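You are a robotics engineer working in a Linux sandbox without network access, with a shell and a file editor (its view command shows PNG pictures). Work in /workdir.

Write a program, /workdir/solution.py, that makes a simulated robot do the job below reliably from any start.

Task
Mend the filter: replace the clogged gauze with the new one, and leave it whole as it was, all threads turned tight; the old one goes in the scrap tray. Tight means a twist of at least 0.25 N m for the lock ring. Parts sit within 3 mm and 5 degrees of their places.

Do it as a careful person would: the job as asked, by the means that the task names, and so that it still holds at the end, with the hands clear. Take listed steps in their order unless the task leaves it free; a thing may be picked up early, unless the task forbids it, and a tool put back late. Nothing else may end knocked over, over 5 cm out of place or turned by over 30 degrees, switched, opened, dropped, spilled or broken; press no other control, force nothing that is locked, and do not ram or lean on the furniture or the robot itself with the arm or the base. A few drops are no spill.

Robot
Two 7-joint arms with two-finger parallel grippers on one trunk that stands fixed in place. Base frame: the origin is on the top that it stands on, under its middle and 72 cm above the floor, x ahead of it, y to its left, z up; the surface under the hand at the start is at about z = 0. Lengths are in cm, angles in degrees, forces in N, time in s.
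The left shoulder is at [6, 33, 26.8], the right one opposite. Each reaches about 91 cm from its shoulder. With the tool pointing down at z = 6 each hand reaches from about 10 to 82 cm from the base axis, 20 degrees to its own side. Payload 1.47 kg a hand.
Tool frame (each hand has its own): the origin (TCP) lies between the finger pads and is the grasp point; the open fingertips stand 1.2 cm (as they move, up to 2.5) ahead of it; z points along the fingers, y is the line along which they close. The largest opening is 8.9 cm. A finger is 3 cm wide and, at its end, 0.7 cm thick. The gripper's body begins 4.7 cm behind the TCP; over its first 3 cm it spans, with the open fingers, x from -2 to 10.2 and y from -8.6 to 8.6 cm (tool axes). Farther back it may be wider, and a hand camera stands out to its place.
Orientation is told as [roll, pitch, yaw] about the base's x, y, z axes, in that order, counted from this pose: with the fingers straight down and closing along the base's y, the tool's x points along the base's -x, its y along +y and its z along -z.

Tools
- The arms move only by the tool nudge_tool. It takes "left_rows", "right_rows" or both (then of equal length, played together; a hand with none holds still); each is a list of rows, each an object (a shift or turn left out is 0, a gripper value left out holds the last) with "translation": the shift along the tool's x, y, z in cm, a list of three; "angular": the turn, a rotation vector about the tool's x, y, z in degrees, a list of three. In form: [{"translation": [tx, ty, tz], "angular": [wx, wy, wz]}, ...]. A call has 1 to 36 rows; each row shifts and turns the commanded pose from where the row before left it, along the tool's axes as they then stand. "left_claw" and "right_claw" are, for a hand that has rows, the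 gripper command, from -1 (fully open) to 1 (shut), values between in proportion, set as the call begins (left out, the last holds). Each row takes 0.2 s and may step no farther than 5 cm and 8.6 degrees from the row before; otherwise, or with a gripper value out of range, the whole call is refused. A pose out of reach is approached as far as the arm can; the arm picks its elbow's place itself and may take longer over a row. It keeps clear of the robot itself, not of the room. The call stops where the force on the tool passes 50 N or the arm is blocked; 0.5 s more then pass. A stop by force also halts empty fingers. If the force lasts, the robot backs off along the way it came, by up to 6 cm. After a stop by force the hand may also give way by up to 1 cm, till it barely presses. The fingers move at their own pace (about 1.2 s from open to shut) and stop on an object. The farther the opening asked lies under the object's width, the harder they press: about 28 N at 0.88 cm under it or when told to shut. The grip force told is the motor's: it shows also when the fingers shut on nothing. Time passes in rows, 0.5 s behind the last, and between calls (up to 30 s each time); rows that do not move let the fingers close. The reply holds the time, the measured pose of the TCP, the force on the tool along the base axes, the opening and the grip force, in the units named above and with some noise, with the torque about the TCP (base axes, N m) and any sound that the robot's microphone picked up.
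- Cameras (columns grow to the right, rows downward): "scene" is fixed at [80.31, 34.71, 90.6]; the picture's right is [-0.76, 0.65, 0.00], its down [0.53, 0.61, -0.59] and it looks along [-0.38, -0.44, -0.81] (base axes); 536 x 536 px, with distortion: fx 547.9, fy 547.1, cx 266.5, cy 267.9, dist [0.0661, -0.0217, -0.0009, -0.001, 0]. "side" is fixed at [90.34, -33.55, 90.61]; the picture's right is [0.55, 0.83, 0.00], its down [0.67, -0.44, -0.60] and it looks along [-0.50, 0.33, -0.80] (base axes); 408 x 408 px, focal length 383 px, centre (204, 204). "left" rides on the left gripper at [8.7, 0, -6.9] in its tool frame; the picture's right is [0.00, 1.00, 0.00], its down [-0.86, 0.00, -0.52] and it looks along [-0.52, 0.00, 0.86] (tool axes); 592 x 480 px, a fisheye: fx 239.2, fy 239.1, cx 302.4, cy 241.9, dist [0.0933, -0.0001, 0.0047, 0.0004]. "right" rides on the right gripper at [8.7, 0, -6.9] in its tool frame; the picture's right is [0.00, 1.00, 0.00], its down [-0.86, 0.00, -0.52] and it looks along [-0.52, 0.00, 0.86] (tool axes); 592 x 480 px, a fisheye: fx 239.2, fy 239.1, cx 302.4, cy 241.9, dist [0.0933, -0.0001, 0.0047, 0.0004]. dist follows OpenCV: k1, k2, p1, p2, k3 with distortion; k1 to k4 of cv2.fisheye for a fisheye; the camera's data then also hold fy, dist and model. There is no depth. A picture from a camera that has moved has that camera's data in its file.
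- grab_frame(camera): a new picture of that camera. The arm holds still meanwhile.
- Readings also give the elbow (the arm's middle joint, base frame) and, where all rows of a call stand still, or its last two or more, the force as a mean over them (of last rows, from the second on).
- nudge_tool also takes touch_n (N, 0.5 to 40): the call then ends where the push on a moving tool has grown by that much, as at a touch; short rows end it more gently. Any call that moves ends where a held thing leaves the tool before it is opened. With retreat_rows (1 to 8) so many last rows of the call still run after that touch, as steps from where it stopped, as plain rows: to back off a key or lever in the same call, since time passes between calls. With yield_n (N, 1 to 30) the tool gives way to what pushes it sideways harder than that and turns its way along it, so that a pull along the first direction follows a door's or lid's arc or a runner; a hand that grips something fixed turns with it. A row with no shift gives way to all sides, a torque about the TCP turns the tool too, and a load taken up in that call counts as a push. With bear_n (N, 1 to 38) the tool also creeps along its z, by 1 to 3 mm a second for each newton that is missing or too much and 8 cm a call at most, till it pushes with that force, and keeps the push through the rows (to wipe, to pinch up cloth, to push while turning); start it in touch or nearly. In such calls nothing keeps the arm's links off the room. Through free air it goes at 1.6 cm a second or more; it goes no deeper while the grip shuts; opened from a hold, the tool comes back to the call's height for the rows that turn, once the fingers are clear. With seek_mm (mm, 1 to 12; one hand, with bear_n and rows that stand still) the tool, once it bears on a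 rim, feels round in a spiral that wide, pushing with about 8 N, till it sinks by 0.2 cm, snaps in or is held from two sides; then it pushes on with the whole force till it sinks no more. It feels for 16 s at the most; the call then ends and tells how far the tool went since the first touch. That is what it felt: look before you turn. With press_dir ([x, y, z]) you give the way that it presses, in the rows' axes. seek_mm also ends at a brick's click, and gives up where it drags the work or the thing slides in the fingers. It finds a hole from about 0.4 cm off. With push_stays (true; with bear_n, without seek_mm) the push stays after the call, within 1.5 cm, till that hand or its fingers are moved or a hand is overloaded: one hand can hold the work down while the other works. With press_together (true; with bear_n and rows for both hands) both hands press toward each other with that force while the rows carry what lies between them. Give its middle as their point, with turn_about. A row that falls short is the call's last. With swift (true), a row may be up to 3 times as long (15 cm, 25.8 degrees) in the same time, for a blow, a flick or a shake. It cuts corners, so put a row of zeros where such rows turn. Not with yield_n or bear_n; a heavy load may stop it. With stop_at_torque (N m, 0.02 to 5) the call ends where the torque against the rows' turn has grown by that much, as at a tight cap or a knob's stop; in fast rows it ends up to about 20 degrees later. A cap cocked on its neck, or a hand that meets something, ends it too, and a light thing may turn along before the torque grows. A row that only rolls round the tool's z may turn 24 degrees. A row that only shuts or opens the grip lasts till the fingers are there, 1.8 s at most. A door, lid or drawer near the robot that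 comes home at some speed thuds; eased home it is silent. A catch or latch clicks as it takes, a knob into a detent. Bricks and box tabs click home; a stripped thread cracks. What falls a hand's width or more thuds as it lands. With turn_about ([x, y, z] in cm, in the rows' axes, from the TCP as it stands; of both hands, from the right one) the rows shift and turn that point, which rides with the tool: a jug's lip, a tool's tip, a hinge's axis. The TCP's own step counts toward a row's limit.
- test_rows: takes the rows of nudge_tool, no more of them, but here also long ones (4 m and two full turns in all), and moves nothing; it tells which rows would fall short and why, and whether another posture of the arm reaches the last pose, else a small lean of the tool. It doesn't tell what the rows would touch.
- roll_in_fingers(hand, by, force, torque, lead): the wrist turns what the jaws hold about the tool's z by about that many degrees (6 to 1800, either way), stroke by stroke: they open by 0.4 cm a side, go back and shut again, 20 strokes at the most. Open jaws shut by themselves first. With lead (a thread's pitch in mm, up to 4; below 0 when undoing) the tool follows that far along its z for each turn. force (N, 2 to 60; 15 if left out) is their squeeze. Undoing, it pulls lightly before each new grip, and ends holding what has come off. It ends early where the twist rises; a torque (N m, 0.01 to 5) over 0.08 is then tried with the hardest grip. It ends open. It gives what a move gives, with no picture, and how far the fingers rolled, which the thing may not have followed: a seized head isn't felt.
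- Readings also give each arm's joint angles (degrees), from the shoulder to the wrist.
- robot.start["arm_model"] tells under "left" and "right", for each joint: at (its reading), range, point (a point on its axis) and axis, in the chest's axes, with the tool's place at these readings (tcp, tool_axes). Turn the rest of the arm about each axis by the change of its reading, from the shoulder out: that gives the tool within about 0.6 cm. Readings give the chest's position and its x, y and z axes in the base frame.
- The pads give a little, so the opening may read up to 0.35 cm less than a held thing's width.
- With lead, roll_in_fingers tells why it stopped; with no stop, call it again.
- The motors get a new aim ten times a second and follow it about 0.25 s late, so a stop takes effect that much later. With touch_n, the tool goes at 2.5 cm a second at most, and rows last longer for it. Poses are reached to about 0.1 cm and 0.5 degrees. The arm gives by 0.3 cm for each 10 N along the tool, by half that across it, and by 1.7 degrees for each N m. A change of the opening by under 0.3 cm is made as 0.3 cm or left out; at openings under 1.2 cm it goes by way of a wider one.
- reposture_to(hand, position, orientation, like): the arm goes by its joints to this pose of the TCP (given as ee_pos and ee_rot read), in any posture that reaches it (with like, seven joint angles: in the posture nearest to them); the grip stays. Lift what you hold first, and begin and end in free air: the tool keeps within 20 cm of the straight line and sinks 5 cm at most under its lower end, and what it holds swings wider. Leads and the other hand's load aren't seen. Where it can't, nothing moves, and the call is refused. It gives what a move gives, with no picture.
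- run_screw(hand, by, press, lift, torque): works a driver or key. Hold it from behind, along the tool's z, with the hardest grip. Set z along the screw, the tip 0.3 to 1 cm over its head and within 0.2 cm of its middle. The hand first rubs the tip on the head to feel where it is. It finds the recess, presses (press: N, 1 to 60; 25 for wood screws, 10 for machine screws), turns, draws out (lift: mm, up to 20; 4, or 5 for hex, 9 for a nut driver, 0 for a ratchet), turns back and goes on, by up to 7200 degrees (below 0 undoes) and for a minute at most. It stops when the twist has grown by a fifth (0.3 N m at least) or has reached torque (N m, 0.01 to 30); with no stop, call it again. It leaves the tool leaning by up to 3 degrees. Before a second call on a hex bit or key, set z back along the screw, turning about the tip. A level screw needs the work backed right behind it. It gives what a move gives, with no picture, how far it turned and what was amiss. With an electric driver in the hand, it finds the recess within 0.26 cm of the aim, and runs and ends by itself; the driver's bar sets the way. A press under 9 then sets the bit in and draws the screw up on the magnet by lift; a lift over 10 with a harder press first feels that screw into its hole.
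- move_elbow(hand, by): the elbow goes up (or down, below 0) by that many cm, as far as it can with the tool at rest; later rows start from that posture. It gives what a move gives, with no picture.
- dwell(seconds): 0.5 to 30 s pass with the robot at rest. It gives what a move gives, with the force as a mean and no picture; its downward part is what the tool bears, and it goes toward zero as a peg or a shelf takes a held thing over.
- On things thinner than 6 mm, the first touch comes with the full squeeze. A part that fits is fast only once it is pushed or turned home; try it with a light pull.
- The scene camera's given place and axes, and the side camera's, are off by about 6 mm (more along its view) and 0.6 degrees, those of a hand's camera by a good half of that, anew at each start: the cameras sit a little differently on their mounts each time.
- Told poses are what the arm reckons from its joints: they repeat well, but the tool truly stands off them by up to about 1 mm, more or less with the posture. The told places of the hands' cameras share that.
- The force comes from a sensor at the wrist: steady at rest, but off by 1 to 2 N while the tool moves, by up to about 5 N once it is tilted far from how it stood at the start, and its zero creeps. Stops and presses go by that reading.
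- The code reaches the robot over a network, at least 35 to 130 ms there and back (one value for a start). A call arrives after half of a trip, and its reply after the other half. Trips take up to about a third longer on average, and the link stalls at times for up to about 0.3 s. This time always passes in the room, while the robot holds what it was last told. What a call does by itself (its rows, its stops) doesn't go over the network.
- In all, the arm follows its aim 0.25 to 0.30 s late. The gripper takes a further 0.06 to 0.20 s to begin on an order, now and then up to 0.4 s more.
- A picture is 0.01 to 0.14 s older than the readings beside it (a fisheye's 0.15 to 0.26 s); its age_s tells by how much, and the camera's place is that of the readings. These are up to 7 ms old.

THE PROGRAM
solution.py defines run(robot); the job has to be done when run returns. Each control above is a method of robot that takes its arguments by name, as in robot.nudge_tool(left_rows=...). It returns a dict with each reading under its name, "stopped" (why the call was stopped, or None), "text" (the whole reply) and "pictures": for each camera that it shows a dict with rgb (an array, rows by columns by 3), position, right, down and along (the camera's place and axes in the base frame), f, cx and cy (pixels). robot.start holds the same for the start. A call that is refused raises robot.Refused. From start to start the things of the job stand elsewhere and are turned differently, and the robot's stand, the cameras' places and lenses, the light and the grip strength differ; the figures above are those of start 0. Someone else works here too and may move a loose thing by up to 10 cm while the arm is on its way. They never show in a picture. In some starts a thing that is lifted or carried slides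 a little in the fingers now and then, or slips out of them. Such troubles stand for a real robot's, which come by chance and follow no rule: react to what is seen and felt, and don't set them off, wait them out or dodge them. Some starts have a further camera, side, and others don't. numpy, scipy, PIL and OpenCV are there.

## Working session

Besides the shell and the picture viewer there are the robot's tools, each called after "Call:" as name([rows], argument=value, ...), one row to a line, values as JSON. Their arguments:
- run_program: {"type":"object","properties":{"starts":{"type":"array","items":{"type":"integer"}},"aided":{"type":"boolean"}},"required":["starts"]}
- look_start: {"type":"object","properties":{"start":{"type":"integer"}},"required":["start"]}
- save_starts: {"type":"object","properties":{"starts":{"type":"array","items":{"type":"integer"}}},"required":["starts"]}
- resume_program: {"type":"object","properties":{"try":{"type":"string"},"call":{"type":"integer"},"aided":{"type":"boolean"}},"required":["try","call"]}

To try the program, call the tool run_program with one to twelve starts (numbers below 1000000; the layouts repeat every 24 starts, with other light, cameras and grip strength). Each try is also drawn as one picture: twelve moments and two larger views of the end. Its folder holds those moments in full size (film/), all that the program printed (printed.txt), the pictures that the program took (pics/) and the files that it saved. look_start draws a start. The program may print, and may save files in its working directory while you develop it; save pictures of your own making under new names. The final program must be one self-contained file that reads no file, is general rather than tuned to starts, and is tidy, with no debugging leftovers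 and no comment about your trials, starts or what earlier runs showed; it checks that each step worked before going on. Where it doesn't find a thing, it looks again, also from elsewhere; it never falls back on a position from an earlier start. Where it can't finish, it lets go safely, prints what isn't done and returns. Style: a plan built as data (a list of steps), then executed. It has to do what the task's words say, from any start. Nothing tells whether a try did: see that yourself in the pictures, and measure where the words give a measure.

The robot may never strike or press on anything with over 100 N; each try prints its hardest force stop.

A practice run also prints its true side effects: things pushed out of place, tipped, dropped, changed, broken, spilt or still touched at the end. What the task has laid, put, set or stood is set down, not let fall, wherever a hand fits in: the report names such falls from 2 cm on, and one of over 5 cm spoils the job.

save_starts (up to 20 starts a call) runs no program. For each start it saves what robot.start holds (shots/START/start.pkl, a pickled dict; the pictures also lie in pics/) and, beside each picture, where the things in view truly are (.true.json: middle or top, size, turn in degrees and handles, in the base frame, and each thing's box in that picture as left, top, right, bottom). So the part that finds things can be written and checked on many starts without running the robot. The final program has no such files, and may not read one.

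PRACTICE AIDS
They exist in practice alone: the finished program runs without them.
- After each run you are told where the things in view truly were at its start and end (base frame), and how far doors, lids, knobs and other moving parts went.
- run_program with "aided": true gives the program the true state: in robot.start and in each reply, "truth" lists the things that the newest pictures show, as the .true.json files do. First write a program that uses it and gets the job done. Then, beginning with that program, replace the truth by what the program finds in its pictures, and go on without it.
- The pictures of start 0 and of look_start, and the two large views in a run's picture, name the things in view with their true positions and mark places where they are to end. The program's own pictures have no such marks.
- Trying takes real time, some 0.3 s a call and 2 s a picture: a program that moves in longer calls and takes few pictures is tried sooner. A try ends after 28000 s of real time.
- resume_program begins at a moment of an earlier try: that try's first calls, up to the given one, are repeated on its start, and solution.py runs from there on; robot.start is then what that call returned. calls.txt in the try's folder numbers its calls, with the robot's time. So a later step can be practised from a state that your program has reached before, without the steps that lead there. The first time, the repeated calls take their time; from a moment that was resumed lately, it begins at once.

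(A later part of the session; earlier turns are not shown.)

```bash
cd /workdir && ls && wc -l src/*.py && cat src/5_job.py
```

```text
dev
pics
runs
shots
solution.py
src
src_v1
src_v2
start0
view
  186 src/1_body.py
  163 src/2_room.py
  308 src/3_sight.py
  214 src/4_drive.py
  683 src/5_job.py
 1554 total


# ---------------------------------------------------------------- the job

# width: where it is gripped; bite: how far the fingertips reach below its top; radius and length: of its
# outline as it hangs in the hand; seat: the height of its top in the filter; play: how far over its seat it
# may be felt to bear and yet be in; pull: the force that it may take to come free.
Part = namedtuple("Part", "name shape width bite radius length seat play pull")
ROD = Part("magnet rod", "knob", 2.38, 1.45, 1.2, 6.1, 16.9, 1.3, 5)
CANISTER = Part("canister", "canister", 4.32, 3.55, 3.0, 9.0, 15.2, 1.9, 12)
BAFFLE = Part("flow baffle", "baffle", 3.14, 1.4, 1.6, 1.8, 13.9, 0.35, 5)
OLD_GAUZE = Part("clogged gauze", "gauze", 2.88, 2.75, 1.5, 5.8, 12.8, 0.7, 5)
NEW_GAUZE = OLD_GAUZE._replace(name="new gauze")

# The places that take parts: the height and the shape of their mouth, their floor, and the blocks that they fill.
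MOUTHS = {"filter": (8.2, None), "stand": (3.0, "stand"), "tray": (0.4, None)}
FLOORS = {"stand": 0.5, "tray": 0.4}
FIXTURES = {"filter": [(0, 8.2, 2.8), (BOARD_HALF, 1.5), ((8.0, 0.0), 6.0, 1.8)],
            "stand": [(0, 3.0, 2.4)], "tray": [(TRAY_HALF, 2.5)]}
RING_WIDTH, RING_SWING, RING_RUN, RING_TIGHT = 5.9, 20, 1250, 0.45
FINGERTIP, OPENING, SQUEEZE = 2.4, 2.2, 0.7
LEANS = (0.0, 20.0, -25.0, 45.0, 55.0)
LOOSEN, TIGHTEN = 1, -1
GOOD_FIT = 0.3

# lean: of the tool while the part is upright; top: the middle of the part's top in the tool frame;
# tilt: how far the part is tipped away from the wrist where it is taken or left.
Hold = namedtuple("Hold", "hand part lean top tilt", defaults=(0,))


def hold_on(hand, part, lean):
    """The hold that takes an upright part with the lowest corner of the pads."""
    slant = np.sin(np.radians(lean))
    depth = part.bite - 1.5 * abs(slant) * (1 - abs(slant))
    return Hold(hand, part, lean, depth * tool_axes(0.0, lean)[2] + (-1.5 * slant, 0, FINGERTIP))


def righting_hold(hand, part, tilt):
    """The hold that takes a fallen part with room for the hand to tip it back by a quarter turn."""
    lean, edge = 65.0, (-1.1, 0, FINGERTIP)
    if tilt == 180:
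        return Hold(hand, part, lean - 180, edge - 0.55 * tool_axes(0.0, lean)[2], -180)
    return Hold(hand, part, lean, edge + (part.bite - 0.35) * tool_axes(0.0, lean)[2], tilt)


def load_of(hold):
    """The held part as a capsule in the tool frame."""
    part, down = hold.part, -tool_axes(0.0, hold.lean)[2]
    depths = min(part.radius, part.length / 2), max(part.length - 0.7 * part.radius, part.length / 2)
    return [(*(hold.top + down * depth for depth in depths), part.radius + 0.2)]


def top_at(part, place, tilt=0):
    """The height of the middle of a part's top at a place."""
    half, middle = RESTS[part.shape][0][0], RESTS[part.shape][abs(tilt)][0]
    return part.seat if place == "filter" else FLOORS.get(place, 0) + middle + half * heading(tilt)[0]


def rise(part):
    """How far a part is lifted straight up."""
    return 9.0 - FINGERTIP + part.bite


def held_pose(hold, xy, top, yaw):
    """The tool's pose that has the top of the held part at a spot."""
    axes = tool_axes(yaw, hold.lean - hold.tilt)
    return at_height(xy, top) - axes @ hold.top, axes


def look_pose(xy, z, yaw, lean=0.0, aside=0.0):
    """The tool's pose at a height from which its camera looks at a spot."""
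    aside = aside + np.maximum(10 * np.sin(np.radians(lean)), 0)
    return at_height(xy + aside[..., None] * heading(yaw), z), tool_axes(yaw, lean)


def ring_pose(xy, azimuth, back=0.0, lift=0.0):
    """The tool's pose that holds the lock ring from the side."""
    axes = tool_axes(azimuth, 45.0)
    return at_height(xy + back * heading(azimuth), 7.7 + lift) - 0.3 * axes[..., 0] - axes[..., 2], axes


def sweep(xy, yaw, turns):
    """The tool's poses as its fingertips on the lock ring go from each of some turns to the next."""
    angles = [a for ends in zip(turns, turns[1:]) for a in np.linspace(*ends, int(np.ptp(ends) / 30), endpoint=False)]
    return [(at_height(xy, 10.8), tool_axes(yaw + angle)) for angle in angles + [turns[-1]]]


def part_poses(hold, xy, top, yaw):
    """The tool's pose for a held part as a function of its lift, offset and twist from a place."""
    return lambda lift, offset=0.0, twist=0.0: held_pose(hold, xy + offset, top + lift, yaw + twist)


def glance_pose(hold, xy, top, yaw):
    """The tool's pose from which its camera sees a place past the held part."""
    return look_pose(xy, top + 9, yaw, hold.lean - hold.tilt, 1.5 * hold.part.radius)


def spiral():
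    """Small offsets and twists in the order in which they are tried."""
    rings = [radius * heading(np.arange(count) * 360 / count)
             for radius, count in ((0.0, 1), (0.13, 6), (0.26, 10), (0.4, 14))]
    return zip(np.vstack(rings), cycle((0.0, 7.0, -7.0)))


class Job:
    def __init__(self, robot):
        self.drv = Driver(robot)
        self.room = self.drv.room
        self.views = [self.drv.view(camera, picture) for camera, picture in robot.start["pictures"].items()]
        self.cameras = list(robot.start["pictures"])
        self.places = {}  # the filter, the stand, the tray and each part's spot on the table: x, y, turn
        self.axis = {}  # the filter's axis as each hand finds it
        self.doubted = {name: [] for name in LOOKS}  # spots where a thing was looked for in vain
        self.strays = []  # spots of the table where something unknown stands
        # The place of each part; None while it is held or lost.
        self.where = {**dict.fromkeys((OLD_GAUZE, BAFFLE, CANISTER, ROD), "filter"), NEW_GAUZE: NEW_GAUZE.name}
        self.hold = self.origin = self.last_hand = None  # the last hold, and where it took its part from

    # ------------------------------------------------------------ finding things

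    def furnish(self):
        """Tell the room what stands where."""
        blocks = {name: [(place, *block) for block in FIXTURES[name]]
                  for name, place in self.places.items() if name in FIXTURES}
        blocks["strays"] = [(place, 0, 8.0, 3.0) for place in self.strays]
        for part, name in self.where.items():
            if name in self.places:
                blocks.setdefault(name, []).append((self.places[name], 0, top_at(part, name), part.radius))
        self.room.blocks = blocks

    def set_place(self, name, xy, angle=None):
        self.places[name] = np.r_[xy[:2], self.places[name][2] if angle is None else angle]
        self.furnish()

    def set_part(self, part, place):
        self.where[part] = place
        self.furnish()

    def survey(self):
        """Look over the table from above and note what stands where."""
        for hand in HANDS * 2 + (None,):
            self.room.table = find_table(self.views)
            self.room.leaflet = find_leaflet(self.views, self.room.table)
            self.drv.fence_in()
            if hand:
                self.look_around(hand, self.views, *self.room.table)
        self.search("filter", self.views, *self.room.table)
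        self.turn_board(self.views)
        self.drv.choose_homes(self.places["filter"][:2])
        for name in ("tray", "stand", NEW_GAUZE.name):
            self.search(name, self.views, *self.room.table)

    def turn_board(self, views):
        xy = self.places["filter"][:2]
        self.set_place("filter", xy, find_board_turn(views, self.room, xy))

    def look_around(self, hand, views, low, high):
        """Add a picture from high up of the part of an area that some views show least."""
        drv, arm = self.drv, self.drv.arms[hand]
        points = grid(np.maximum(low, self.room.table[0]) + 2, np.minimum(high, self.room.table[1]), 4.0)
        known = sum((v.sees(points) & ~self.room.hides(v.eye, points)) * (np.linalg.norm(points - v.eye, axis=2) < 65)
                    for v in views).ravel()
        q = arm.random_postures(drv.rng, 3000)
        place, axes = arm.pose(q)
        slack = Space(arm, self.room, drv.balls(other_hand(hand)), drv.hand_balls(hand)).slack(q)
        good = (slack > 4) & between(place[:, 2], 32, 48) & (np.abs(q[:, [2, 4]]).max(1) < 50)
        if good.any():
            q, place, axes = q[good], place[good], axes[good]
            rays = points.reshape(-1, 3) - (place + axes @ (8.7, 0, -6.9))[:, None]
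            ranges = np.linalg.norm(rays, axis=2)
            shown = (np.einsum("nij,nj->ni", rays, axes @ (-0.3, 0, 0.95)) > 0.72 * ranges) & (ranges < 65)
            effort = np.abs(q - drv.posture(hand))[:, :6].sum(1)
            drv.travel(hand, q[(shown @ 0.3 ** known / len(known) - effort / 5000).argmax()])
            views.append(drv.look(hand))

    def search(self, name, views, low, high, lost=False):
        """Find a thing in an area, with more views if these do not show it."""
        for hand in HANDS * 3:
            place = find_thing(views, self.room, name, low, high, self.doubted[name], lost)
            if place is not None:
                return self.set_place(name, place, place[2])
            self.look_around(hand, views, low, high)
        raise Trouble(f"the {name} is not found")

    def find_again(self, name):
        """Find a thing near where it was last or else anywhere, from new pictures alone."""
        views, lost = [self.drv.look(camera) for camera in self.cameras], name not in FIXTURES
        xy = np.clip(self.places[name][:2], *self.room.table)
        try:
            self.search(name, views, xy - 20, xy + 20, lost)
        except Trouble:
            self.search(name, views, *self.room.table, lost)

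    def circle(self, hand, name, z):
        """Yield close views of a place from ever other sides."""
        options = np.array([(yaw, lean) for yaw in YAWS[::2] for lean in (0.0, 25.0)])
        apart = np.full(len(options), 180.0)
        self.drv.grip(hand, 6.0)
        for height in (10, 6, 13, 7, 10, 8, 12):
            xy = self.places[name][:2]
            option = self.drv.take(Work(hand, lambda o: [look_pose(xy, z + height, o[:, 0], o[:, 1])], options,
                                        hand_shape(6.0), liking=apart / 50 - options[:, 1] / 20))
            if option is not None:
                apart = np.minimum(apart, np.abs(wrapped(options[:, 0] - option[0])))
                yield self.drv.look(hand)

    def calibrate(self):
        """Learn how each hand's camera sits on its mount, from views of the rod's knob from several sides."""
        drv, views = self.drv, []
        for hand in sorted(set(HANDS) - set(drv.mounts)):
            sightings = []
            for view in self.circle(hand, "filter", ROD.seat):
                views.append(view)
                xy = self.places["filter"][:2]
                fit, top = fit_upright(view, ROD.shape, at_height(xy, ROD.seat), 3.0)
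                if fit > GOOD_FIT:
                    sightings.append((view, top))
                    self.set_place("filter", top)
                elif not self.axis and not sightings:
                    self.search("filter", views, xy - 16, xy + 16)
                if len(sightings) == 5:
                    break
            if len(sightings) >= 4:
                mount, spots = fit_mount(sightings)
                if np.ptp(spots, axis=0).max() > 0.25:
                    raise Trouble(f"the {hand} camera's views of the knob do not agree")
                drv.mounts[hand], self.axis[hand], self.last_hand = mount, spots.mean(0), hand
                self.set_place("filter", self.axis[hand])
        if not drv.mounts:
            raise Trouble("no hand sees the knob")
        self.turn_board(self.views + views)

    def stack(self, place):
        """The heights and the shapes of what is at a place, from the top down to its mouth."""
        tops = [(top_at(part, place), part.shape) for part, at in self.where.items() if at == place]
        return sorted(tops, reverse=True) + [MOUTHS.get(place, (0.0, None))]

    def measure(self, hand, view, place):
        """Where a hand's close view shows the topmost thing at a place to be, or None."""
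        xy, stack = self.places[place][:2], self.stack(place)
        if place == "tray":
            found = find_thing([view], self.room, place, xy - 16, xy + 16)
            if found is None or len(stack) > 1 and share_of(view, "rust", found, TRAY_HALF, 1.5) < 0.02:
                return None
            return found[:2]
        fits = [fit_upright(view, shape, at_height(xy, z), 0.48 if place == "filter" else 3.0)
                for z, shape in stack[:1 + (place == "filter")] if shape]
        if fits:
            return fits[0][1][:2] if fits[0][0] >= max(GOOD_FIT, fits[-1][0]) else None
        if place == "filter":
            return self.axis[hand]
        return xy if share_of(view, "other", self.places[place], (3.0, 3.0), 0.0) < 0.2 else None

    def visit(self, place, work_at):
        """Bring a hand to where a work at a place begins; returns the option chosen and the measured spot."""
        for _ in range(4):
            work, expected = work_at(self.places[place][:2]), self.places[place][:2]
            option = self.drv.take(work)
            if option is None:
                self.doubt(place)
                raise Trouble(f"the {work.hand} arm has no room at the {place}")
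            found = self.measure(work.hand, self.drv.look(work.hand), place)
            if found is None:
                self.doubt(place)
            else:
                if place != "filter":
                    self.set_place(place, found)
                if np.linalg.norm(found - expected) < 1.5:
                    return option, found
            self.drv.varied = True
        raise Trouble(f"the {place} is not seen as it should be")

    def doubt(self, place):
        """Take it that a loose thing is not at its place, or that a spot of the table is not bare."""
        if place == "filter":
            return
        xy, parts = self.places[place][:2], [part for part, at in self.where.items() if at == place]
        if place in FIXTURES:
            self.doubted[place].append(xy)
            return self.find_again(place)
        if parts:
            self.set_part(parts[0], None)
        else:
            self.strays.append(self.places[place])
            self.furnish()
        raise Trouble(f"the spot for the {place} is not as it was thought to be")

    def find_lost(self, part, goal):
        """Find a part that has left the fingers or its spot: where it came from, at its goal, or on the table."""
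        drv, hand = self.drv, self.hold.hand
        place, axes = drv.pose(hand)
        self.places.setdefault(part.name, place * (1, 1, 0))
        drv.move(hand, place + np.clip(26 - place[2], 0, 9) * UP, axes, step=1.0)
        drv.grip(hand, part.width + OPENING)
        for name in [name for name in FIXTURES if name in (self.origin, goal)]:
< truncated lines 313-415 >
...pt Trouble:
            self.put_back()
            raise

    def put_back(self):
        """Set a part down that is still held, so that it can be taken anew."""
        if self.holding():
            self.put(self.origin if self.hold.part == ROD else self.hold.part.name)

    def pick(self, hold):
        """Take a part, and see that the one under it has stayed."""
        drv, hand, part, place = self.drv, hold.hand, hold.part, self.where[hold.part]
        self.hold, self.origin, self.last_hand = hold, place, hand
        drv.grip(hand, part.width + OPENING)
        yaw, xy = self.visit(place, lambda xy: self.part_work(hold, place, xy))
        pose = part_poses(hold, xy, top_at(part, place), yaw)
        self.grasp(place, pose)
        if place == "filter" and part in (CANISTER, BAFFLE):
            drv.move(hand, *glance_pose(hold, xy, part.seat, yaw))
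            if self.measure(hand, drv.look(hand), place) is None:
                self.set_down(place, pose)
                raise Trouble(f"what is under the {part.name} does not stay when it is lifted")

    def grasp(self, place, pose):
        """Go down on a part with open fingers, grip it and lift it."""
        drv, hand, part = self.drv, self.hold.hand, self.hold.part
        drv.move(hand, *pose(rise(part)))
        try:
            drv.settle(hand, *pose(part.bite + 0.8), within=0.15)
            if drv.move(hand, *pose(0), step=0.5, touch_n=3):
                raise Trouble(f"the fingers meet something at the {part.name}")
            drv.settle(hand, *pose(0))
            if abs(drv.grip(hand, part.width - SQUEEZE) - part.width) > 0.2:
                raise Trouble(f"the {part.name} is not in the fingers")
            drv.load[hand] = load_of(self.hold)
            if part == BAFFLE and place == "filter":
                self.wiggle(pose)
            if (drv.move(hand, *pose(1.3), step=0.1, touch_n=part.pull)
                    or drv.move(hand, *pose(rise(part)), step=0.5, touch_n=5)):
                drv.move(hand, *pose(0), step=0.15, touch_n=3)
                raise Trouble(f"the {part.name} does not come free")
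        except Trouble as trouble:
            self.set_part(part, None if isinstance(trouble, Slip) else place)
            drv.release(hand, part.width + OPENING)
            drv.move(hand, *pose(rise(part)), step=0.6)
            raise
        self.places.pop(part.name, None)
        self.set_part(part, None)

    def wiggle(self, pose):
        """Ease the baffle off the gauze, which may cling to it, in small circles with a twist."""
        drv, hand, shares = self.drv, self.hold.hand, np.linspace(0, 1, 25)[1:]
        for lift, radius, twists in ((0.25, 0.3, (0, 14)), (0.95, 0.4, (14, 0))):
            drv.move(hand, *pose(lift, 0.0, twists[0]), step=0.1, touch_n=5)
            drv.glide(hand, [pose(lift, radius * min(8 * s, 1, 8 - 8 * s) * heading(720 * s), np.interp(s, (0, 1), twists))
                             for s in shares])

    def put(self, place):
        """Leave the held part at a place, and see that it stands there."""
        drv, hold = self.drv, self.hold
        hand, part, top = hold.hand, hold.part, top_at(hold.part, place, hold.tilt)
        if place == part.name:
            self.set_place(place, self.free_spot(hold), 0.0)
        yaw, xy = self.visit(place, lambda xy: self.part_work(hold, place, xy))
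        self.set_down(place, part_poses(hold, xy, top, yaw))
        drv.move(hand, *glance_pose(hold, xy, top, yaw))
        if hold.tilt or self.measure(hand, drv.look(hand), place) is None:
            self.set_part(part, None)
            raise Trouble(f"the {part.name} is not seen upright where it was put")

    def set_down(self, place, pose):
        """Lower the held part to its seat, let go of it and lift the hand."""
        drv, hand, part = self.drv, self.hold.hand, self.hold.part
        drv.move(hand, *pose(rise(part)))
        drv.move(hand, *pose(self.stack(place)[0][0] + part.length - top_at(part, place) + 0.9), step=0.5, touch_n=3)
        play = part.play if place in ("filter", "stand") else 1.9
        aside = self.feel_in(pose, play, self.lift_from(pose) + 0.35 * bool(drv.reply["stopped"]))
        if aside is None:
            drv.move(hand, *pose(rise(part)), step=0.3)
            raise Trouble(f"the {part.name} does not go in")
        drv.release(hand, part.width + OPENING)
        self.set_part(part, place)
        drv.move(hand, *pose(max(self.lift_from(pose), 0) + part.bite + 0.8, *aside), step=0.6)
        if place == "filter" and part in (BAFFLE, ROD):
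            high = self.press_home(pose)
            if high > 0.3:
                self.grasp(place, lambda lift, *aside: pose(lift + high, *aside))
                raise Trouble(f"the {part.name} does not sit on its seat")
        drv.move(hand, *pose(rise(part)))

    def lift_from(self, pose):
        return self.drv.pose(self.hold.hand)[0][2] - pose(0)[0][2]

    def feel_in(self, pose, play, lift, centre=0.0, size=1.0):
        """Lower the held part from a lift till it bears within its play; returns the offset and twist, or None.

        Where it bears higher, it is tried a little aside; once it is partly in, by less."""
        drv, hand = self.drv, self.hold.hand
        for offset, twist in spiral():
            aside = centre + size * offset, twist * (self.hold.lean == 0)
            drv.settle(hand, *pose(lift, *aside), within=0.05 if size == 1 else 0.3)
            if not any(drv.move(hand, *pose(low, *aside), step=step, touch_n=2)
                       for low, step in ((max(lift - 1.3, -0.7), 0.08), (-0.8, 0.15))):
                return None
            short = self.lift_from(pose)
            self.log("put", self.hold.part.name, aside[0].round(2), aside[1], "short", round(short, 2))
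            if short < play:
                return aside
            drv.move(hand, *pose(short + 0.35, *aside), step=0.1)
            if short < lift - 1.3:
                return self.feel_in(pose, play, short + 0.35, aside[0], 0.7 * size)
            lift = short + 0.35
        return None

    def press_home(self, pose):
        """Press lightly on the top of a part with the fingertips; returns how far it stands over its seat."""
        drv, hand, part = self.drv, self.hold.hand, self.hold.part
        drv.grip(hand, part.width - 1.6)
        drv.move(hand, *pose(part.bite - 0.6), step=0.1, touch_n=3)
        high = self.lift_from(pose) - part.bite
        self.log("press", part.name, round(high, 2), drv.read(hand, "contact_force"))
        drv.move(hand, *pose(part.bite + high + 1.0), step=0.5)
        drv.grip(hand, part.width + OPENING)
        return high

    # ------------------------------------------------------------ the lock ring

    def side_work(self, hand, xy, sense):
        """The work of turning the ring a little with a grip from the side; options are the wrist's azimuths."""
        way_out = ((0, 0), (3, 0), (3, 6), (3, 12))
        steps = [(sense * RING_SWING, *step) for step in way_out[::-1]] + [(0, *step) for step in way_out]
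        return Work(hand, lambda o: [ring_pose(xy, o + swing, back, lift) for swing, back, lift in steps],
                    YAWS, hand_shape(7.5), ("filter",))

    def spin_work(self, hand, xy, stroke):
        """The work of spinning the ring from above; options are the yaws in the middle of a stroke."""
        return Work(hand, lambda o: (sweep(xy, o, (stroke / 2, -stroke / 2, 0))
                                     + [look_pose(xy, CANISTER.seat + height, o) for height in (2, 9)]),
                    YAWS[::2], hand_shape(5.3), ("filter",))

    def best_stance(self, work_of):
        """The best stance of either hand for a work at the filter, and that hand."""
        stances = {hand: self.drv.stance(work_of(hand, self.places["filter"][:2])) for hand in self.drv.mounts}
        hand = max(stances, key=lambda hand: stances[hand].score + 0.3 * (hand == self.last_hand))
        return stances[hand], hand

    def twists(self, hand):
        """Some readings of the torque on a tool at rest about the filter's axis."""
        drv, readings = self.drv, []
        for _ in range(3):
            drv.rest()
            lever, force = (drv.pose(hand)[0][:2] - self.places["filter"][:2]) / 100, drv.read(hand, "contact_force")
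            readings.append(drv.read(hand, "torque")[2] + lever[0] * force[1] - lever[1] * force[0])
        self.log("twist", np.round(readings, 2))
        return np.array(readings)

    def wrench_ring(self, sense):
        """Grip the ring from the side and break it loose or turn it tight."""
        drv = self.drv
        self.last_hand = hand = self.best_stance(lambda hand, xy: self.side_work(hand, xy, sense))[1]
        drv.grip(hand, 7.5)
        azimuth, xy = self.visit("filter", lambda xy: self.side_work(hand, xy, sense))
        drv.settle(hand, *ring_pose(xy, azimuth, 3, 9), within=0.2)
        try:
            if any(drv.move(hand, *ring_pose(xy, azimuth, back), step=0.5, touch_n=4) for back in (3, 0)):
                raise Trouble("the fingers meet something at the lock ring")
            drv.settle(hand, *ring_pose(xy, azimuth))
            zero, firm = self.twists(hand).mean(), 0
            if abs(drv.grip(hand, RING_WIDTH - 1.0) - RING_WIDTH) > 0.25:
                raise Trouble("the lock ring is not in the fingers")
            if sense == LOOSEN:
                azimuth += RING_SWING
                if drv.move(hand, *ring_pose(xy, azimuth), turn_step=1.0):
                    raise Trouble("the lock ring does not come loose")
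                return
            for azimuth in azimuth - np.arange(1, RING_SWING + 1):
                drv.move(hand, *ring_pose(xy, azimuth))
                firm += np.sum(self.twists(hand) - zero > RING_TIGHT)
                if firm >= 3:
                    return
            raise Trouble("the lock ring does not get tight")
        finally:
            drv.grip(hand, 7.5)
            drv.move(hand, *ring_pose(xy, azimuth, 3, max(drv.pose(hand)[0][2] - ring_pose(xy, 0.0)[0][2], 0)), step=1.0)
            drv.move(hand, *ring_pose(xy, azimuth, 3, 12))

    def spin_ring(self, sense):
        """Run the loose ring off, or down to its seat, with the fingertips on its top."""
        if self.where[CANISTER] != "filter":
            return
        for stroke in (300, 240, 180, 120, 60):
            stance, hand = self.best_stance(lambda hand, xy: self.spin_work(hand, xy, stroke))
            if stance.slack > 1.0:
                break
        self.last_hand, turned = hand, 0
        while turned < (RING_RUN if sense == LOOSEN else 1.5 * RING_RUN):
            strokes, seated = self.stroke_ring(hand, sense, stroke, -(-RING_RUN // stroke) - turned // stroke)
            turned += strokes * stroke
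            if seated:
                return
        if sense == TIGHTEN:
            raise Trouble("the lock ring does not come to its seat")

    def stroke_ring(self, hand, sense, stroke, count):
        """Spin the ring while the arm has room, by up to count strokes; returns how many, and if it is seated."""
        drv = self.drv
        drv.grip(hand, 5.3)
        yaw, xy = self.visit("filter", lambda xy: self.spin_work(hand, xy, stroke))
        space, half, at = drv.space(self.spin_work(hand, xy, stroke)), sense * stroke / 2, 0.0
        drv.settle(hand, *look_pose(xy, 18.5, yaw), within=0.1)
        try:
            if drv.move(hand, *look_pose(xy, 12.2, yaw), step=0.5, touch_n=3):
                raise Trouble("the fingers meet the canister")
            drv.grip(hand, 4.95)
            for done in range(1, max(count, 1) + 1):
                drv.roll(hand, -half - at)
                at = -half
                drv.settle(hand, *look_pose(xy, 12.0, yaw + at), within=0.08)
                drv.move(hand, *look_pose(xy, 10.2, yaw + at), step=0.2, touch_n=3)
                stopped = drv.roll(hand, 2 * half, bear_n=6, **({"stop_at_torque": 0.12} if sense == TIGHTEN else {}))
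                place, axes = drv.pose(hand)
                at = wrapped(np.degrees(np.arctan2(-axes[0, 1], axes[1, 1])) - yaw)
                self.log("stroke", stroke, round(place[2], 2), stopped, drv.posture(hand).round())
                drv.move(hand, *look_pose(xy, 12.2, yaw + at), step=0.4)
                if sense == TIGHTEN and stopped and place[2] < 10.95:
                    return done, True
                if space.follow(drv.posture(hand), sweep(xy, yaw, (at, -half, half)))[0] < 0:
                    break
            return done, False
        finally:
            drv.grip(hand, 5.6)
            drv.move(hand, *look_pose(xy, CANISTER.seat + 9, yaw + at), step=1.5)

    def stand_clear(self):
        for hand in (self.last_hand, other_hand(self.last_hand)) if self.last_hand else ():
            self.drv.park(hand)

    def give_up(self):
        """Set down what is held, and take the hands away."""
        for action in (self.put_back, self.put_back, self.stand_clear):
            with suppress(Trouble):
                action()

    def log(self, *words):
        pass


# After a trouble a step is tried again, beginning so many steps back.
Step = namedtuple("Step", "title action arguments back", defaults=((), 0))
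PLAN = [
    Step("look over the table", Job.survey),
    Step("learn how the hand cameras sit", Job.calibrate),
    Step("put the magnet rod in its stand", Job.carry, (ROD, "stand")),
    Step("break the lock ring loose", Job.wrench_ring, (LOOSEN,)),
    Step("run the lock ring off", Job.spin_ring, (LOOSEN,)),
    Step("set the canister and ring aside", Job.carry, (CANISTER, "table"), back=1),
    Step("set the flow baffle aside", Job.carry, (BAFFLE, "table")),
    Step("put the clogged gauze in the scrap tray", Job.carry, (OLD_GAUZE, "tray")),
    Step("fit the new gauze", Job.carry, (NEW_GAUZE, "filter")),
    Step("fit the flow baffle", Job.carry, (BAFFLE, "filter")),
    Step("fit the canister and ring", Job.carry, (CANISTER, "filter")),
    Step("run the lock ring on", Job.spin_ring, (TIGHTEN,)),
    Step("tighten the lock ring", Job.wrench_ring, (TIGHTEN,), back=1),
    Step("fit the magnet rod", Job.carry, (ROD, "filter")),
    Step("take the hands away", Job.stand_clear),
]


def run(robot):
    job, troubles, number = Job(robot), [0] * len(PLAN), 0
    while number < len(PLAN):
        step = PLAN[number]
        try:
            job.log("STEP", step.title)
            job.drv.varied = troubles[number] > 0
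            step.action(job, *step.arguments)
            number += 1
        except Trouble as trouble:
            troubles[number] += 1
            print(f"Trouble with the step '{step.title}': {trouble}.")
            if troubles[number] > 6:
                job.give_up()
                print("Not done: " + "; ".join(step.title for step in PLAN[number:]) + ".")
                return
            number -= step.back
    print("The filter is mended.")
```

```bash
cd /workdir && cat src/1_body.py src/2_room.py
```

```text
"""Replace the clogged gauze of the sludge filter. Lengths are in cm, angles in degrees."""
from collections import namedtuple
from contextlib import suppress
from itertools import chain, cycle, islice

import cv2
import numpy as np
from scipy import ndimage, optimize
from scipy.spatial.transform import Rotation

HANDS = ("left", "right")
TOOL_DOWN = np.diag([-1.0, 1.0, -1.0])
UP = np.array([0.0, 0.0, 1.0])


class Trouble(Exception):
    """A step cannot be done."""


class Slip(Trouble):
    """A held part has left the fingers."""


# ---------------------------------------------------------------- the robot's body

# Capsules (end, end, radius). Links: of the right arm stretched upright, from its shoulder.
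LINK_SHAPES = [
    [((0, 0, -25), (0, 0, -13), 4.8), ((-6, 0, -23), (-6, 0, -23), 3.0)],
    [((0, 0, -9), (0, -1.5, 0), 5.2), ((0, 7.2, 0), (0, 7.2, 0), 5.2)],
    [((0, 7.2, 5.5), (0, 7.2, 11), 5.2), ((0, 0, 11), (0, 0, 16), 4.8)],
    [((0, 0, 20), (1, 2, 27), 4.4), ((5.3, 3, 29.3), (5.3, -2, 29.3), 4.6)],
    [((5.3, -6, 29.3), (-2.5, -6, 38), 4.5), ((-2.5, -1.5, 38), (-2.5, 0, 47), 4.5)],
    [((-2.5, -1, 51), (-2.5, -3.5, 63.5), 3.8)],
    [((-2.5, 1, 63.5), (-10.1, 1, 63.5), 4.2), ((-10.1, 0, 68.5), (-10.1, 0, 68.5), 4.2)],
]
MAST_SHAPE = [((0, 0, 1.5), (0, 0, 1.5), 5.4), ((-9, 0, 8), (5.5, 0, 8), 3.3),
              ((0, 0, 10), (-15.5, 0, 66), 2.2), ((-15.5, 0, 66), (-15.5, 0, 80), 2.2),
              ((-13.5, -3, 82), (-13.5, 3, 82), 4.5)]


def hand_shape(width):
    """The gripper with its camera in the tool frame, at an opening."""
    shape = [((0, 0, -16), (0, 0, -16), 3.9), ((0, -1.8, -12), (0, 1.8, -12), 3.3),
             ((0, -2.4, -7.6), (0, 2.4, -7.6), 3.1), ((-3.4, 0, -10.5), (-3.4, 0, -10.5), 2.6),
             ((8.6, 0, -7.7), (8.6, 0, -7.7), 2.0), ((5.3, 0, -10.3), (5.3, 0, -10.3), 1.3)]
    for side in (-1, 1):
        knuckle, finger = side * (width / 2 + 2.8), side * (width / 2 + 0.4)
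        shape += [((0, knuckle, -5.8), (0, knuckle, -5.8), 1.6), ((0, finger, -3), (0, finger, 1), 1.5)]
    return shape


def balls_of(capsules):
    """Rows (x, y, z, radius) of balls that fill capsules."""
    rows = []
    for a, b, radius in capsules:
        count = int(np.ceil(np.linalg.norm(np.subtract(b, a)) / (1.3 * radius))) + 1
        rows += [(*centre, radius) for centre in np.linspace(a, b, count)]
    return np.array(rows, float).reshape(-1, 4)


def turn(axis, degrees):
    """Rotation matrices about a unit axis, one for each angle."""
    angle = np.radians(degrees)[..., None, None]
    cross = np.cross(np.eye(3), axis)
    return np.eye(3) + np.sin(angle) * cross + (1 - np.cos(angle)) * (cross @ cross)


def tipped(azimuth, tilt):
    """The axes of a thing whose top is tipped toward an azimuth."""
    return turn(UP, azimuth) @ turn(np.array([0.0, 1.0, 0.0]), tilt)


def tool_axes(yaw, lean=0.0):
    """The tool's axes with its wrist leaning toward the azimuth yaw (its camera is opposite)."""
    return tipped(yaw, lean) @ TOOL_DOWN


def heading(degrees):
    return np.stack([np.cos(np.radians(degrees)), np.sin(np.radians(degrees))], -1)


def between(values, low, high):
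    return (values > low) & (values < high)


def wrapped(degrees):
    return (degrees + 180) % 360 - 180


def at_height(xy, z):
    return np.concatenate([xy, np.full(np.shape(xy)[:-1] + (1,), z, float)], axis=-1)


class Arm:
    """Kinematics and shape of one arm; every method takes a batch of postures."""

    def __init__(self, start, hand):
        model = start["arm_model"][hand]
        points, axes = np.array(model["point"], float), np.array(model["axis"], float)
        tcp, tool = np.array(model["tcp"], float), np.array(model["tool_axes"], float).T
        axes /= np.linalg.norm(axes, axis=1, keepdims=True)
        for j, reading in enumerate(model["at"]):
            back, pivot = turn(axes[j], -reading), points[j].copy()
            points[j:], axes[j:] = (points[j:] - pivot) @ back.T + pivot, axes[j:] @ back.T
            tcp, tool = back @ (tcp - pivot) + pivot, back @ tool
        chest = np.array(start["chest position"], float)
        self.points, self.axes, self.tcp = points + chest, axes, tcp + chest
        self.tool = Rotation.from_matrix(tool).as_matrix()
        self.low, self.high = np.array(model["range"], float).T
        self.fence = (-180.0, 180.0)  # how far the room lets the first joint turn
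        self.mirror = np.sign(axes[0, 2])
        self.link_balls = [balls_of(shape) * (1, self.mirror, 1, 1) + (*self.points[0], 0)
                           for shape in LINK_SHAPES]

    def links(self, q):
        """Rotation and shift of the base and of each link from the upright posture."""
        q = np.atleast_2d(q)
        rot, shift = np.empty((len(q), 8, 3, 3)), np.zeros((len(q), 8, 3))
        rot[:, 0] = np.eye(3)
        for j, (axis, pivot) in enumerate(zip(self.axes, self.points)):
            rot[:, j + 1] = rot[:, j] @ turn(axis, q[:, j])
            shift[:, j + 1] = shift[:, j] + (rot[:, j] - rot[:, j + 1]) @ pivot
        return rot, shift

    def pose(self, q):
        rot, shift = self.links(q)
        return rot[:, 7] @ self.tcp + shift[:, 7], rot[:, 7] @ self.tool

    def solve(self, q, place, axes, rounds=25):
        """Postures that reach a pose from q by the least joint motion, and which of them do."""
        q = np.array(np.atleast_2d(q), float)
        for _ in range(rounds):
            rot, shift = self.links(q)
            tcp, tool = rot[:, 7] @ self.tcp + shift[:, 7], rot[:, 7] @ self.tool
            twist = Rotation.from_matrix(axes @ tool.transpose(0, 2, 1)).as_rotvec()
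            error = np.hstack([place - tcp, 30 * twist])
            size = np.linalg.norm(error, axis=1)
            if size.max() < 0.05:
                break
            spin = np.einsum("njab,jb->nja", rot[:, :7], self.axes)
            lever = tcp[:, None] - np.einsum("njab,jb->nja", rot[:, :7], self.points) - shift[:, :7]
            jacobian = np.concatenate([np.cross(spin, lever), 30 * spin], axis=2)
            damping = (0.1 + np.minimum(size, 15))[:, None, None] * np.eye(6)
            error *= (15 / np.maximum(size, 15))[:, None]
            step = jacobian @ np.linalg.solve(jacobian.transpose(0, 2, 1) @ jacobian + damping, error[..., None])
            q = np.clip(q + np.degrees(step[..., 0]), self.low, self.high)
        return q, size < 0.2

    def random_postures(self, rng, count):
        """Postures with the elbow up and the tool pointing down."""
        q = rng.uniform((-150, -70, -100, 20, 0, 0, -160), (150, 70, 100, 160, 0, 0, 160), (count, 7))
        down = -self.links(q)[0][:, 4, 2]
        q[:, 4] = self.mirror * np.degrees(np.arctan2(down[:, 1], down[:, 0]))
        q[:, 5] = np.degrees(np.arccos(down[:, 2]))
        return q

    def seeds(self, rng, place, axes):
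        """For each pose, a random posture that faces it with the hand rolled as it asks."""
        q = self.random_postures(rng, len(axes))
        now, wanted = (self.pose(q)[0] - self.points[0]), place - self.points[0]
        swing = np.arctan2(wanted[..., 1], wanted[..., 0]) - np.arctan2(now[:, 1], now[:, 0])
        q[:, 0] += self.mirror * np.degrees(swing)
        roll = self.pose(q)[1].transpose(0, 2, 1) @ axes
        q[:, 6] += self.mirror * np.degrees(np.arctan2(-roll[:, 0, 1], roll[:, 1, 1]))
        return wrapped(q)

    def strain(self, q):
        """How far, in degrees, postures are twisted out of the upright plane through shoulder and tool."""
        out = self.pose(q)[0] - self.points[0]
        aside = q[:, 0] - self.mirror * np.degrees(np.arctan2(out[:, 1], out[:, 0]))
        return np.abs(wrapped(aside)) + np.abs(q[:, 2]) + np.abs(q[:, 4])

    def balls(self, q, hand):
        """Centres, radii and link numbers of the arm's balls; hand holds those of the tool frame."""
        rot, shift = self.links(q)
        groups = self.link_balls + [np.c_[hand[:, :3] @ self.tool.T + self.tcp, hand[:, 3]]]
        centres = [g[:, :3] @ rot[:, j].transpose(0, 2, 1) + shift[:, j, None] for j, g in enumerate(groups)]
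        numbers = [np.full(len(g), j) for j, g in enumerate(groups)]
        return np.concatenate(centres, axis=1), np.vstack(groups)[:, 3], np.concatenate(numbers)


def gaps(a, a_radii, b, b_radii):
    """Gaps between two sets of balls."""
    squared = (a * a).sum(-1)[..., None] + (b * b).sum(-1)[..., None, :] - 2 * a @ np.swapaxes(b, -1, -2)
    return np.sqrt(np.maximum(squared, 0)) - a_radii[:, None] - b_radii


# ---------------------------------------------------------------- the room and ways through it

TABLE_DEPTH = 70.0
LEAFLET_HALF = 21.0
LEAFLET_SECTION = np.array([(-9.7, 0.0), (5.5, 26.5), (9.7, 0.0)])  # front foot, top, back foot
BOARD_HALF = np.array([9.5, 5.0])
TRAY_HALF = np.array([7.0, 5.5])
FOOT_RADIUS = 6.0


def local(points, place):
    """Points in the frame of a place (x, y, turn)."""
    return (points - (place[0], place[1], 0.0)) @ turn(UP, place[2])


def block_distance(points, place, half, height, rounding=0.0):
    """Distance to an upright block on the table, whose outline may be rounded."""
    p = local(points, place)
    outside = np.maximum(np.abs(p[..., :2]) - half, 0)
    flat = np.maximum(np.hypot(outside[..., 0], outside[..., 1]) - rounding, 0)
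    return np.hypot(flat, np.maximum(p[..., 2] - height, 0))


def leaflet_distance(points, place):
    p = local(points, place)
    across, inside = np.inf, p[..., 2] > -1
    for a, b in zip(LEAFLET_SECTION, LEAFLET_SECTION[1:]):
        rel, edge = p[..., 1:] - a, b - a
        share = np.clip(rel @ edge / (edge @ edge), 0, 1)
        across = np.minimum(across, np.linalg.norm(rel - share[..., None] * edge, axis=-1))
        inside &= rel @ (edge[1], -edge[0]) > 0
    return np.hypot(np.where(inside, 0, across), np.maximum(np.abs(p[..., 0]) - LEAFLET_HALF, 0))


class Room:
    """What is known to stand on and around the table."""

    def __init__(self, feet):
        self.feet = np.array(feet)  # x and y of the robot's mast and arms
        self.table = None  # least and greatest x and y
        self.leaflet = None  # x, y, turn
        self.blocks = {}  # name: list of the arguments of block_distance

    def feet_distance(self, points):
        return np.linalg.norm(points[..., None, :2] - self.feet, axis=-1).min(-1) - FOOT_RADIUS

    def things_distance(self, points, ignore=()):
        distance = np.full(points.shape[:-1], np.inf)
        for name, blocks in self.blocks.items():
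            if name not in ignore:
                for block in blocks:
                    distance = np.minimum(distance, block_distance(points, *block))
        return distance

    def walls_distance(self, points):
        """Distance to the leaflet, and to the wall along the table's edge behind it."""
        if self.leaflet is None:
            return np.full(points.shape[:-1], np.inf)
        ahead = heading(self.leaflet[2] + 90)[0] > 0
        back, front = self.table[:, 0]
        wall = front - points[..., 0] if ahead else points[..., 0] - min(back, front - TABLE_DEPTH)
        return np.minimum(leaflet_distance(points, self.leaflet), wall + 1.0)

    def hides(self, eye, points):
        """Which points lie behind the leaflet's face."""
        if self.leaflet is None:
            return np.zeros(points.shape[:-1], bool)
        a, b = local(eye, self.leaflet), local(points, self.leaflet)
        foot, slope = LEAFLET_SECTION[0], LEAFLET_SECTION[1] - LEAFLET_SECTION[0]
        before, after = [(p[..., 1:] - foot) @ (slope[1], -slope[0]) for p in (a, b)]
        hit = a + (b - a) * (before / (before - after + 1e-9))[..., None]
        return ((before * after < 0) & (np.abs(hit[..., 0]) < LEAFLET_HALF + 1)
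                & (hit[..., 2] > -1.5) & (hit[..., 2] < LEAFLET_SECTION[1, 1] + 1))


class Space:
    """The postures that are free for one arm while the other stands still.

    near names the things that the hand is meant to come near; without any, it also keeps well over the table."""

    MAST = balls_of(MAST_SHAPE)

    def __init__(self, arm, room, other, hand, near=()):
        self.arm, self.room, self.other, self.hand, self.near = arm, room, other, hand, near

    def slack(self, q):
        """The room to spare in each posture, beyond a margin for each kind of neighbour."""
        q = np.atleast_2d(q)
        centres, radii, links = self.arm.balls(q, self.hand)
        moving, outer, inner = links > 1, links > 4, links < 3
        c, r = centres[:, moving], radii[moving]
        wrist, wrist_radii = centres[:, outer], radii[outer]
        floor = np.full(len(r), 0.5 if self.near else 4.5)
        floor[-len(self.hand):] -= 9 * bool(self.near) * (self.hand[:, 2] > -4)
        spare = [
            (self.room.walls_distance(c) - r - np.where(links[moving] > 2, 2.0, 1.0)).min(1),
            (self.room.things_distance(c, self.near) - r).min(1) - 0.7,
            (c[..., 2] - r - floor).min(1),
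            (gaps(c, r, self.MAST[:, :3], self.MAST[:, 3]).min(2) - np.where(links[moving] > 6, 0.6, 1.2)).min(1),
            gaps(c, r, self.other[:, :3], self.other[:, 3]).min((1, 2)) - 2.6,
            gaps(wrist, wrist_radii, centres[:, inner], radii[inner]).min((1, 2)) - 2.2,
            (np.minimum(q - self.arm.low, self.arm.high - q).min(1) - 4) / 3,
            np.where(between(q[:, 0], *self.arm.fence), np.inf, -9),
            (q[:, 3] - 12) / 3,  # the elbow is not stretched
            (q[:, 5] - 4) / 3,  # the wrist is not flipped
        ]
        return np.min(spare, axis=0)

    def follow(self, q, poses):
        """Run postures through tool poses as the arm would: the least slack, and the last postures."""
        least = self.slack(q)
        for place, axes in poses:
            q, reached = self.arm.solve(q, place, axes, rounds=8)
            least = np.minimum(least, np.where(reached, self.slack(q), -9))
        return least, q

    def route(self, start, goal, rng, tilt, spare):
        """Postures to pass between two postures with slack to spare and no more than a tilt of the tool, or None."""
        ends = np.array([start, goal])
        at_ends = self.slack(ends) - 0.3
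        upright = min(np.cos(np.radians(tilt)), (-self.arm.pose(ends)[1][:, 2, 2]).min() - 0.01)

        def free(a, b):
            q = np.linspace(a, b, int(np.abs(b - a).max() / 3) + 2)
            away = np.abs(q[:, None, :6] - ends[:, :6]).max(2)
            needed = np.minimum((at_ends + 0.06 * away).min(1), spare)
            return (self.slack(q) >= needed).all() and (-self.arm.pose(q)[1][:, 2, 2] >= upright).all()

        if free(start, goal):
            return [goal]
        samples = self.arm.random_postures(rng, 1200)
        samples = samples[self.slack(samples) > spare]
        trees = [[(start,)], [(goal,)]]
        for count, sample in enumerate(samples):
            grown, other = trees[count % 2], trees[1 - count % 2]
            branch = min(grown, key=lambda b: np.linalg.norm(b[-1][:4] - sample[:4]))
            step = sample - branch[-1]
            node = branch[-1] + step * min(1, rng.uniform(15, 60) / np.abs(step[:4]).max())
            if not free(branch[-1], node):
                continue
            grown.append(branch + (node,))
            mate = min(other, key=lambda b: np.linalg.norm(b[-1][:4] - node[:4]))
            if free(node, mate[-1]):
                path = grown[-1] + mate[::-1]
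                return straightened(list(path[::-1] if count % 2 else path), free, rng)[1:]
        return None


def straightened(path, free, rng):
    """Cut the corners of a path where the way is free."""
    for _ in range(25):
        i, j = sorted(rng.choice(len(path) - 1, 2, replace=False))
        a, b = [path[k] + rng.random() * (path[k + 1] - path[k]) for k in (i, j)]
        if free(a, b):
            path = path[:i + 1] + [a, b] + path[j + 1:]
    short = [path.pop(0)]
    while path:
        far = next((k for k in range(len(path) - 1, 0, -1) if free(short[-1], path[k])), 0)
        short.append(path[far])
        path = path[far + 1:]
    return short
```

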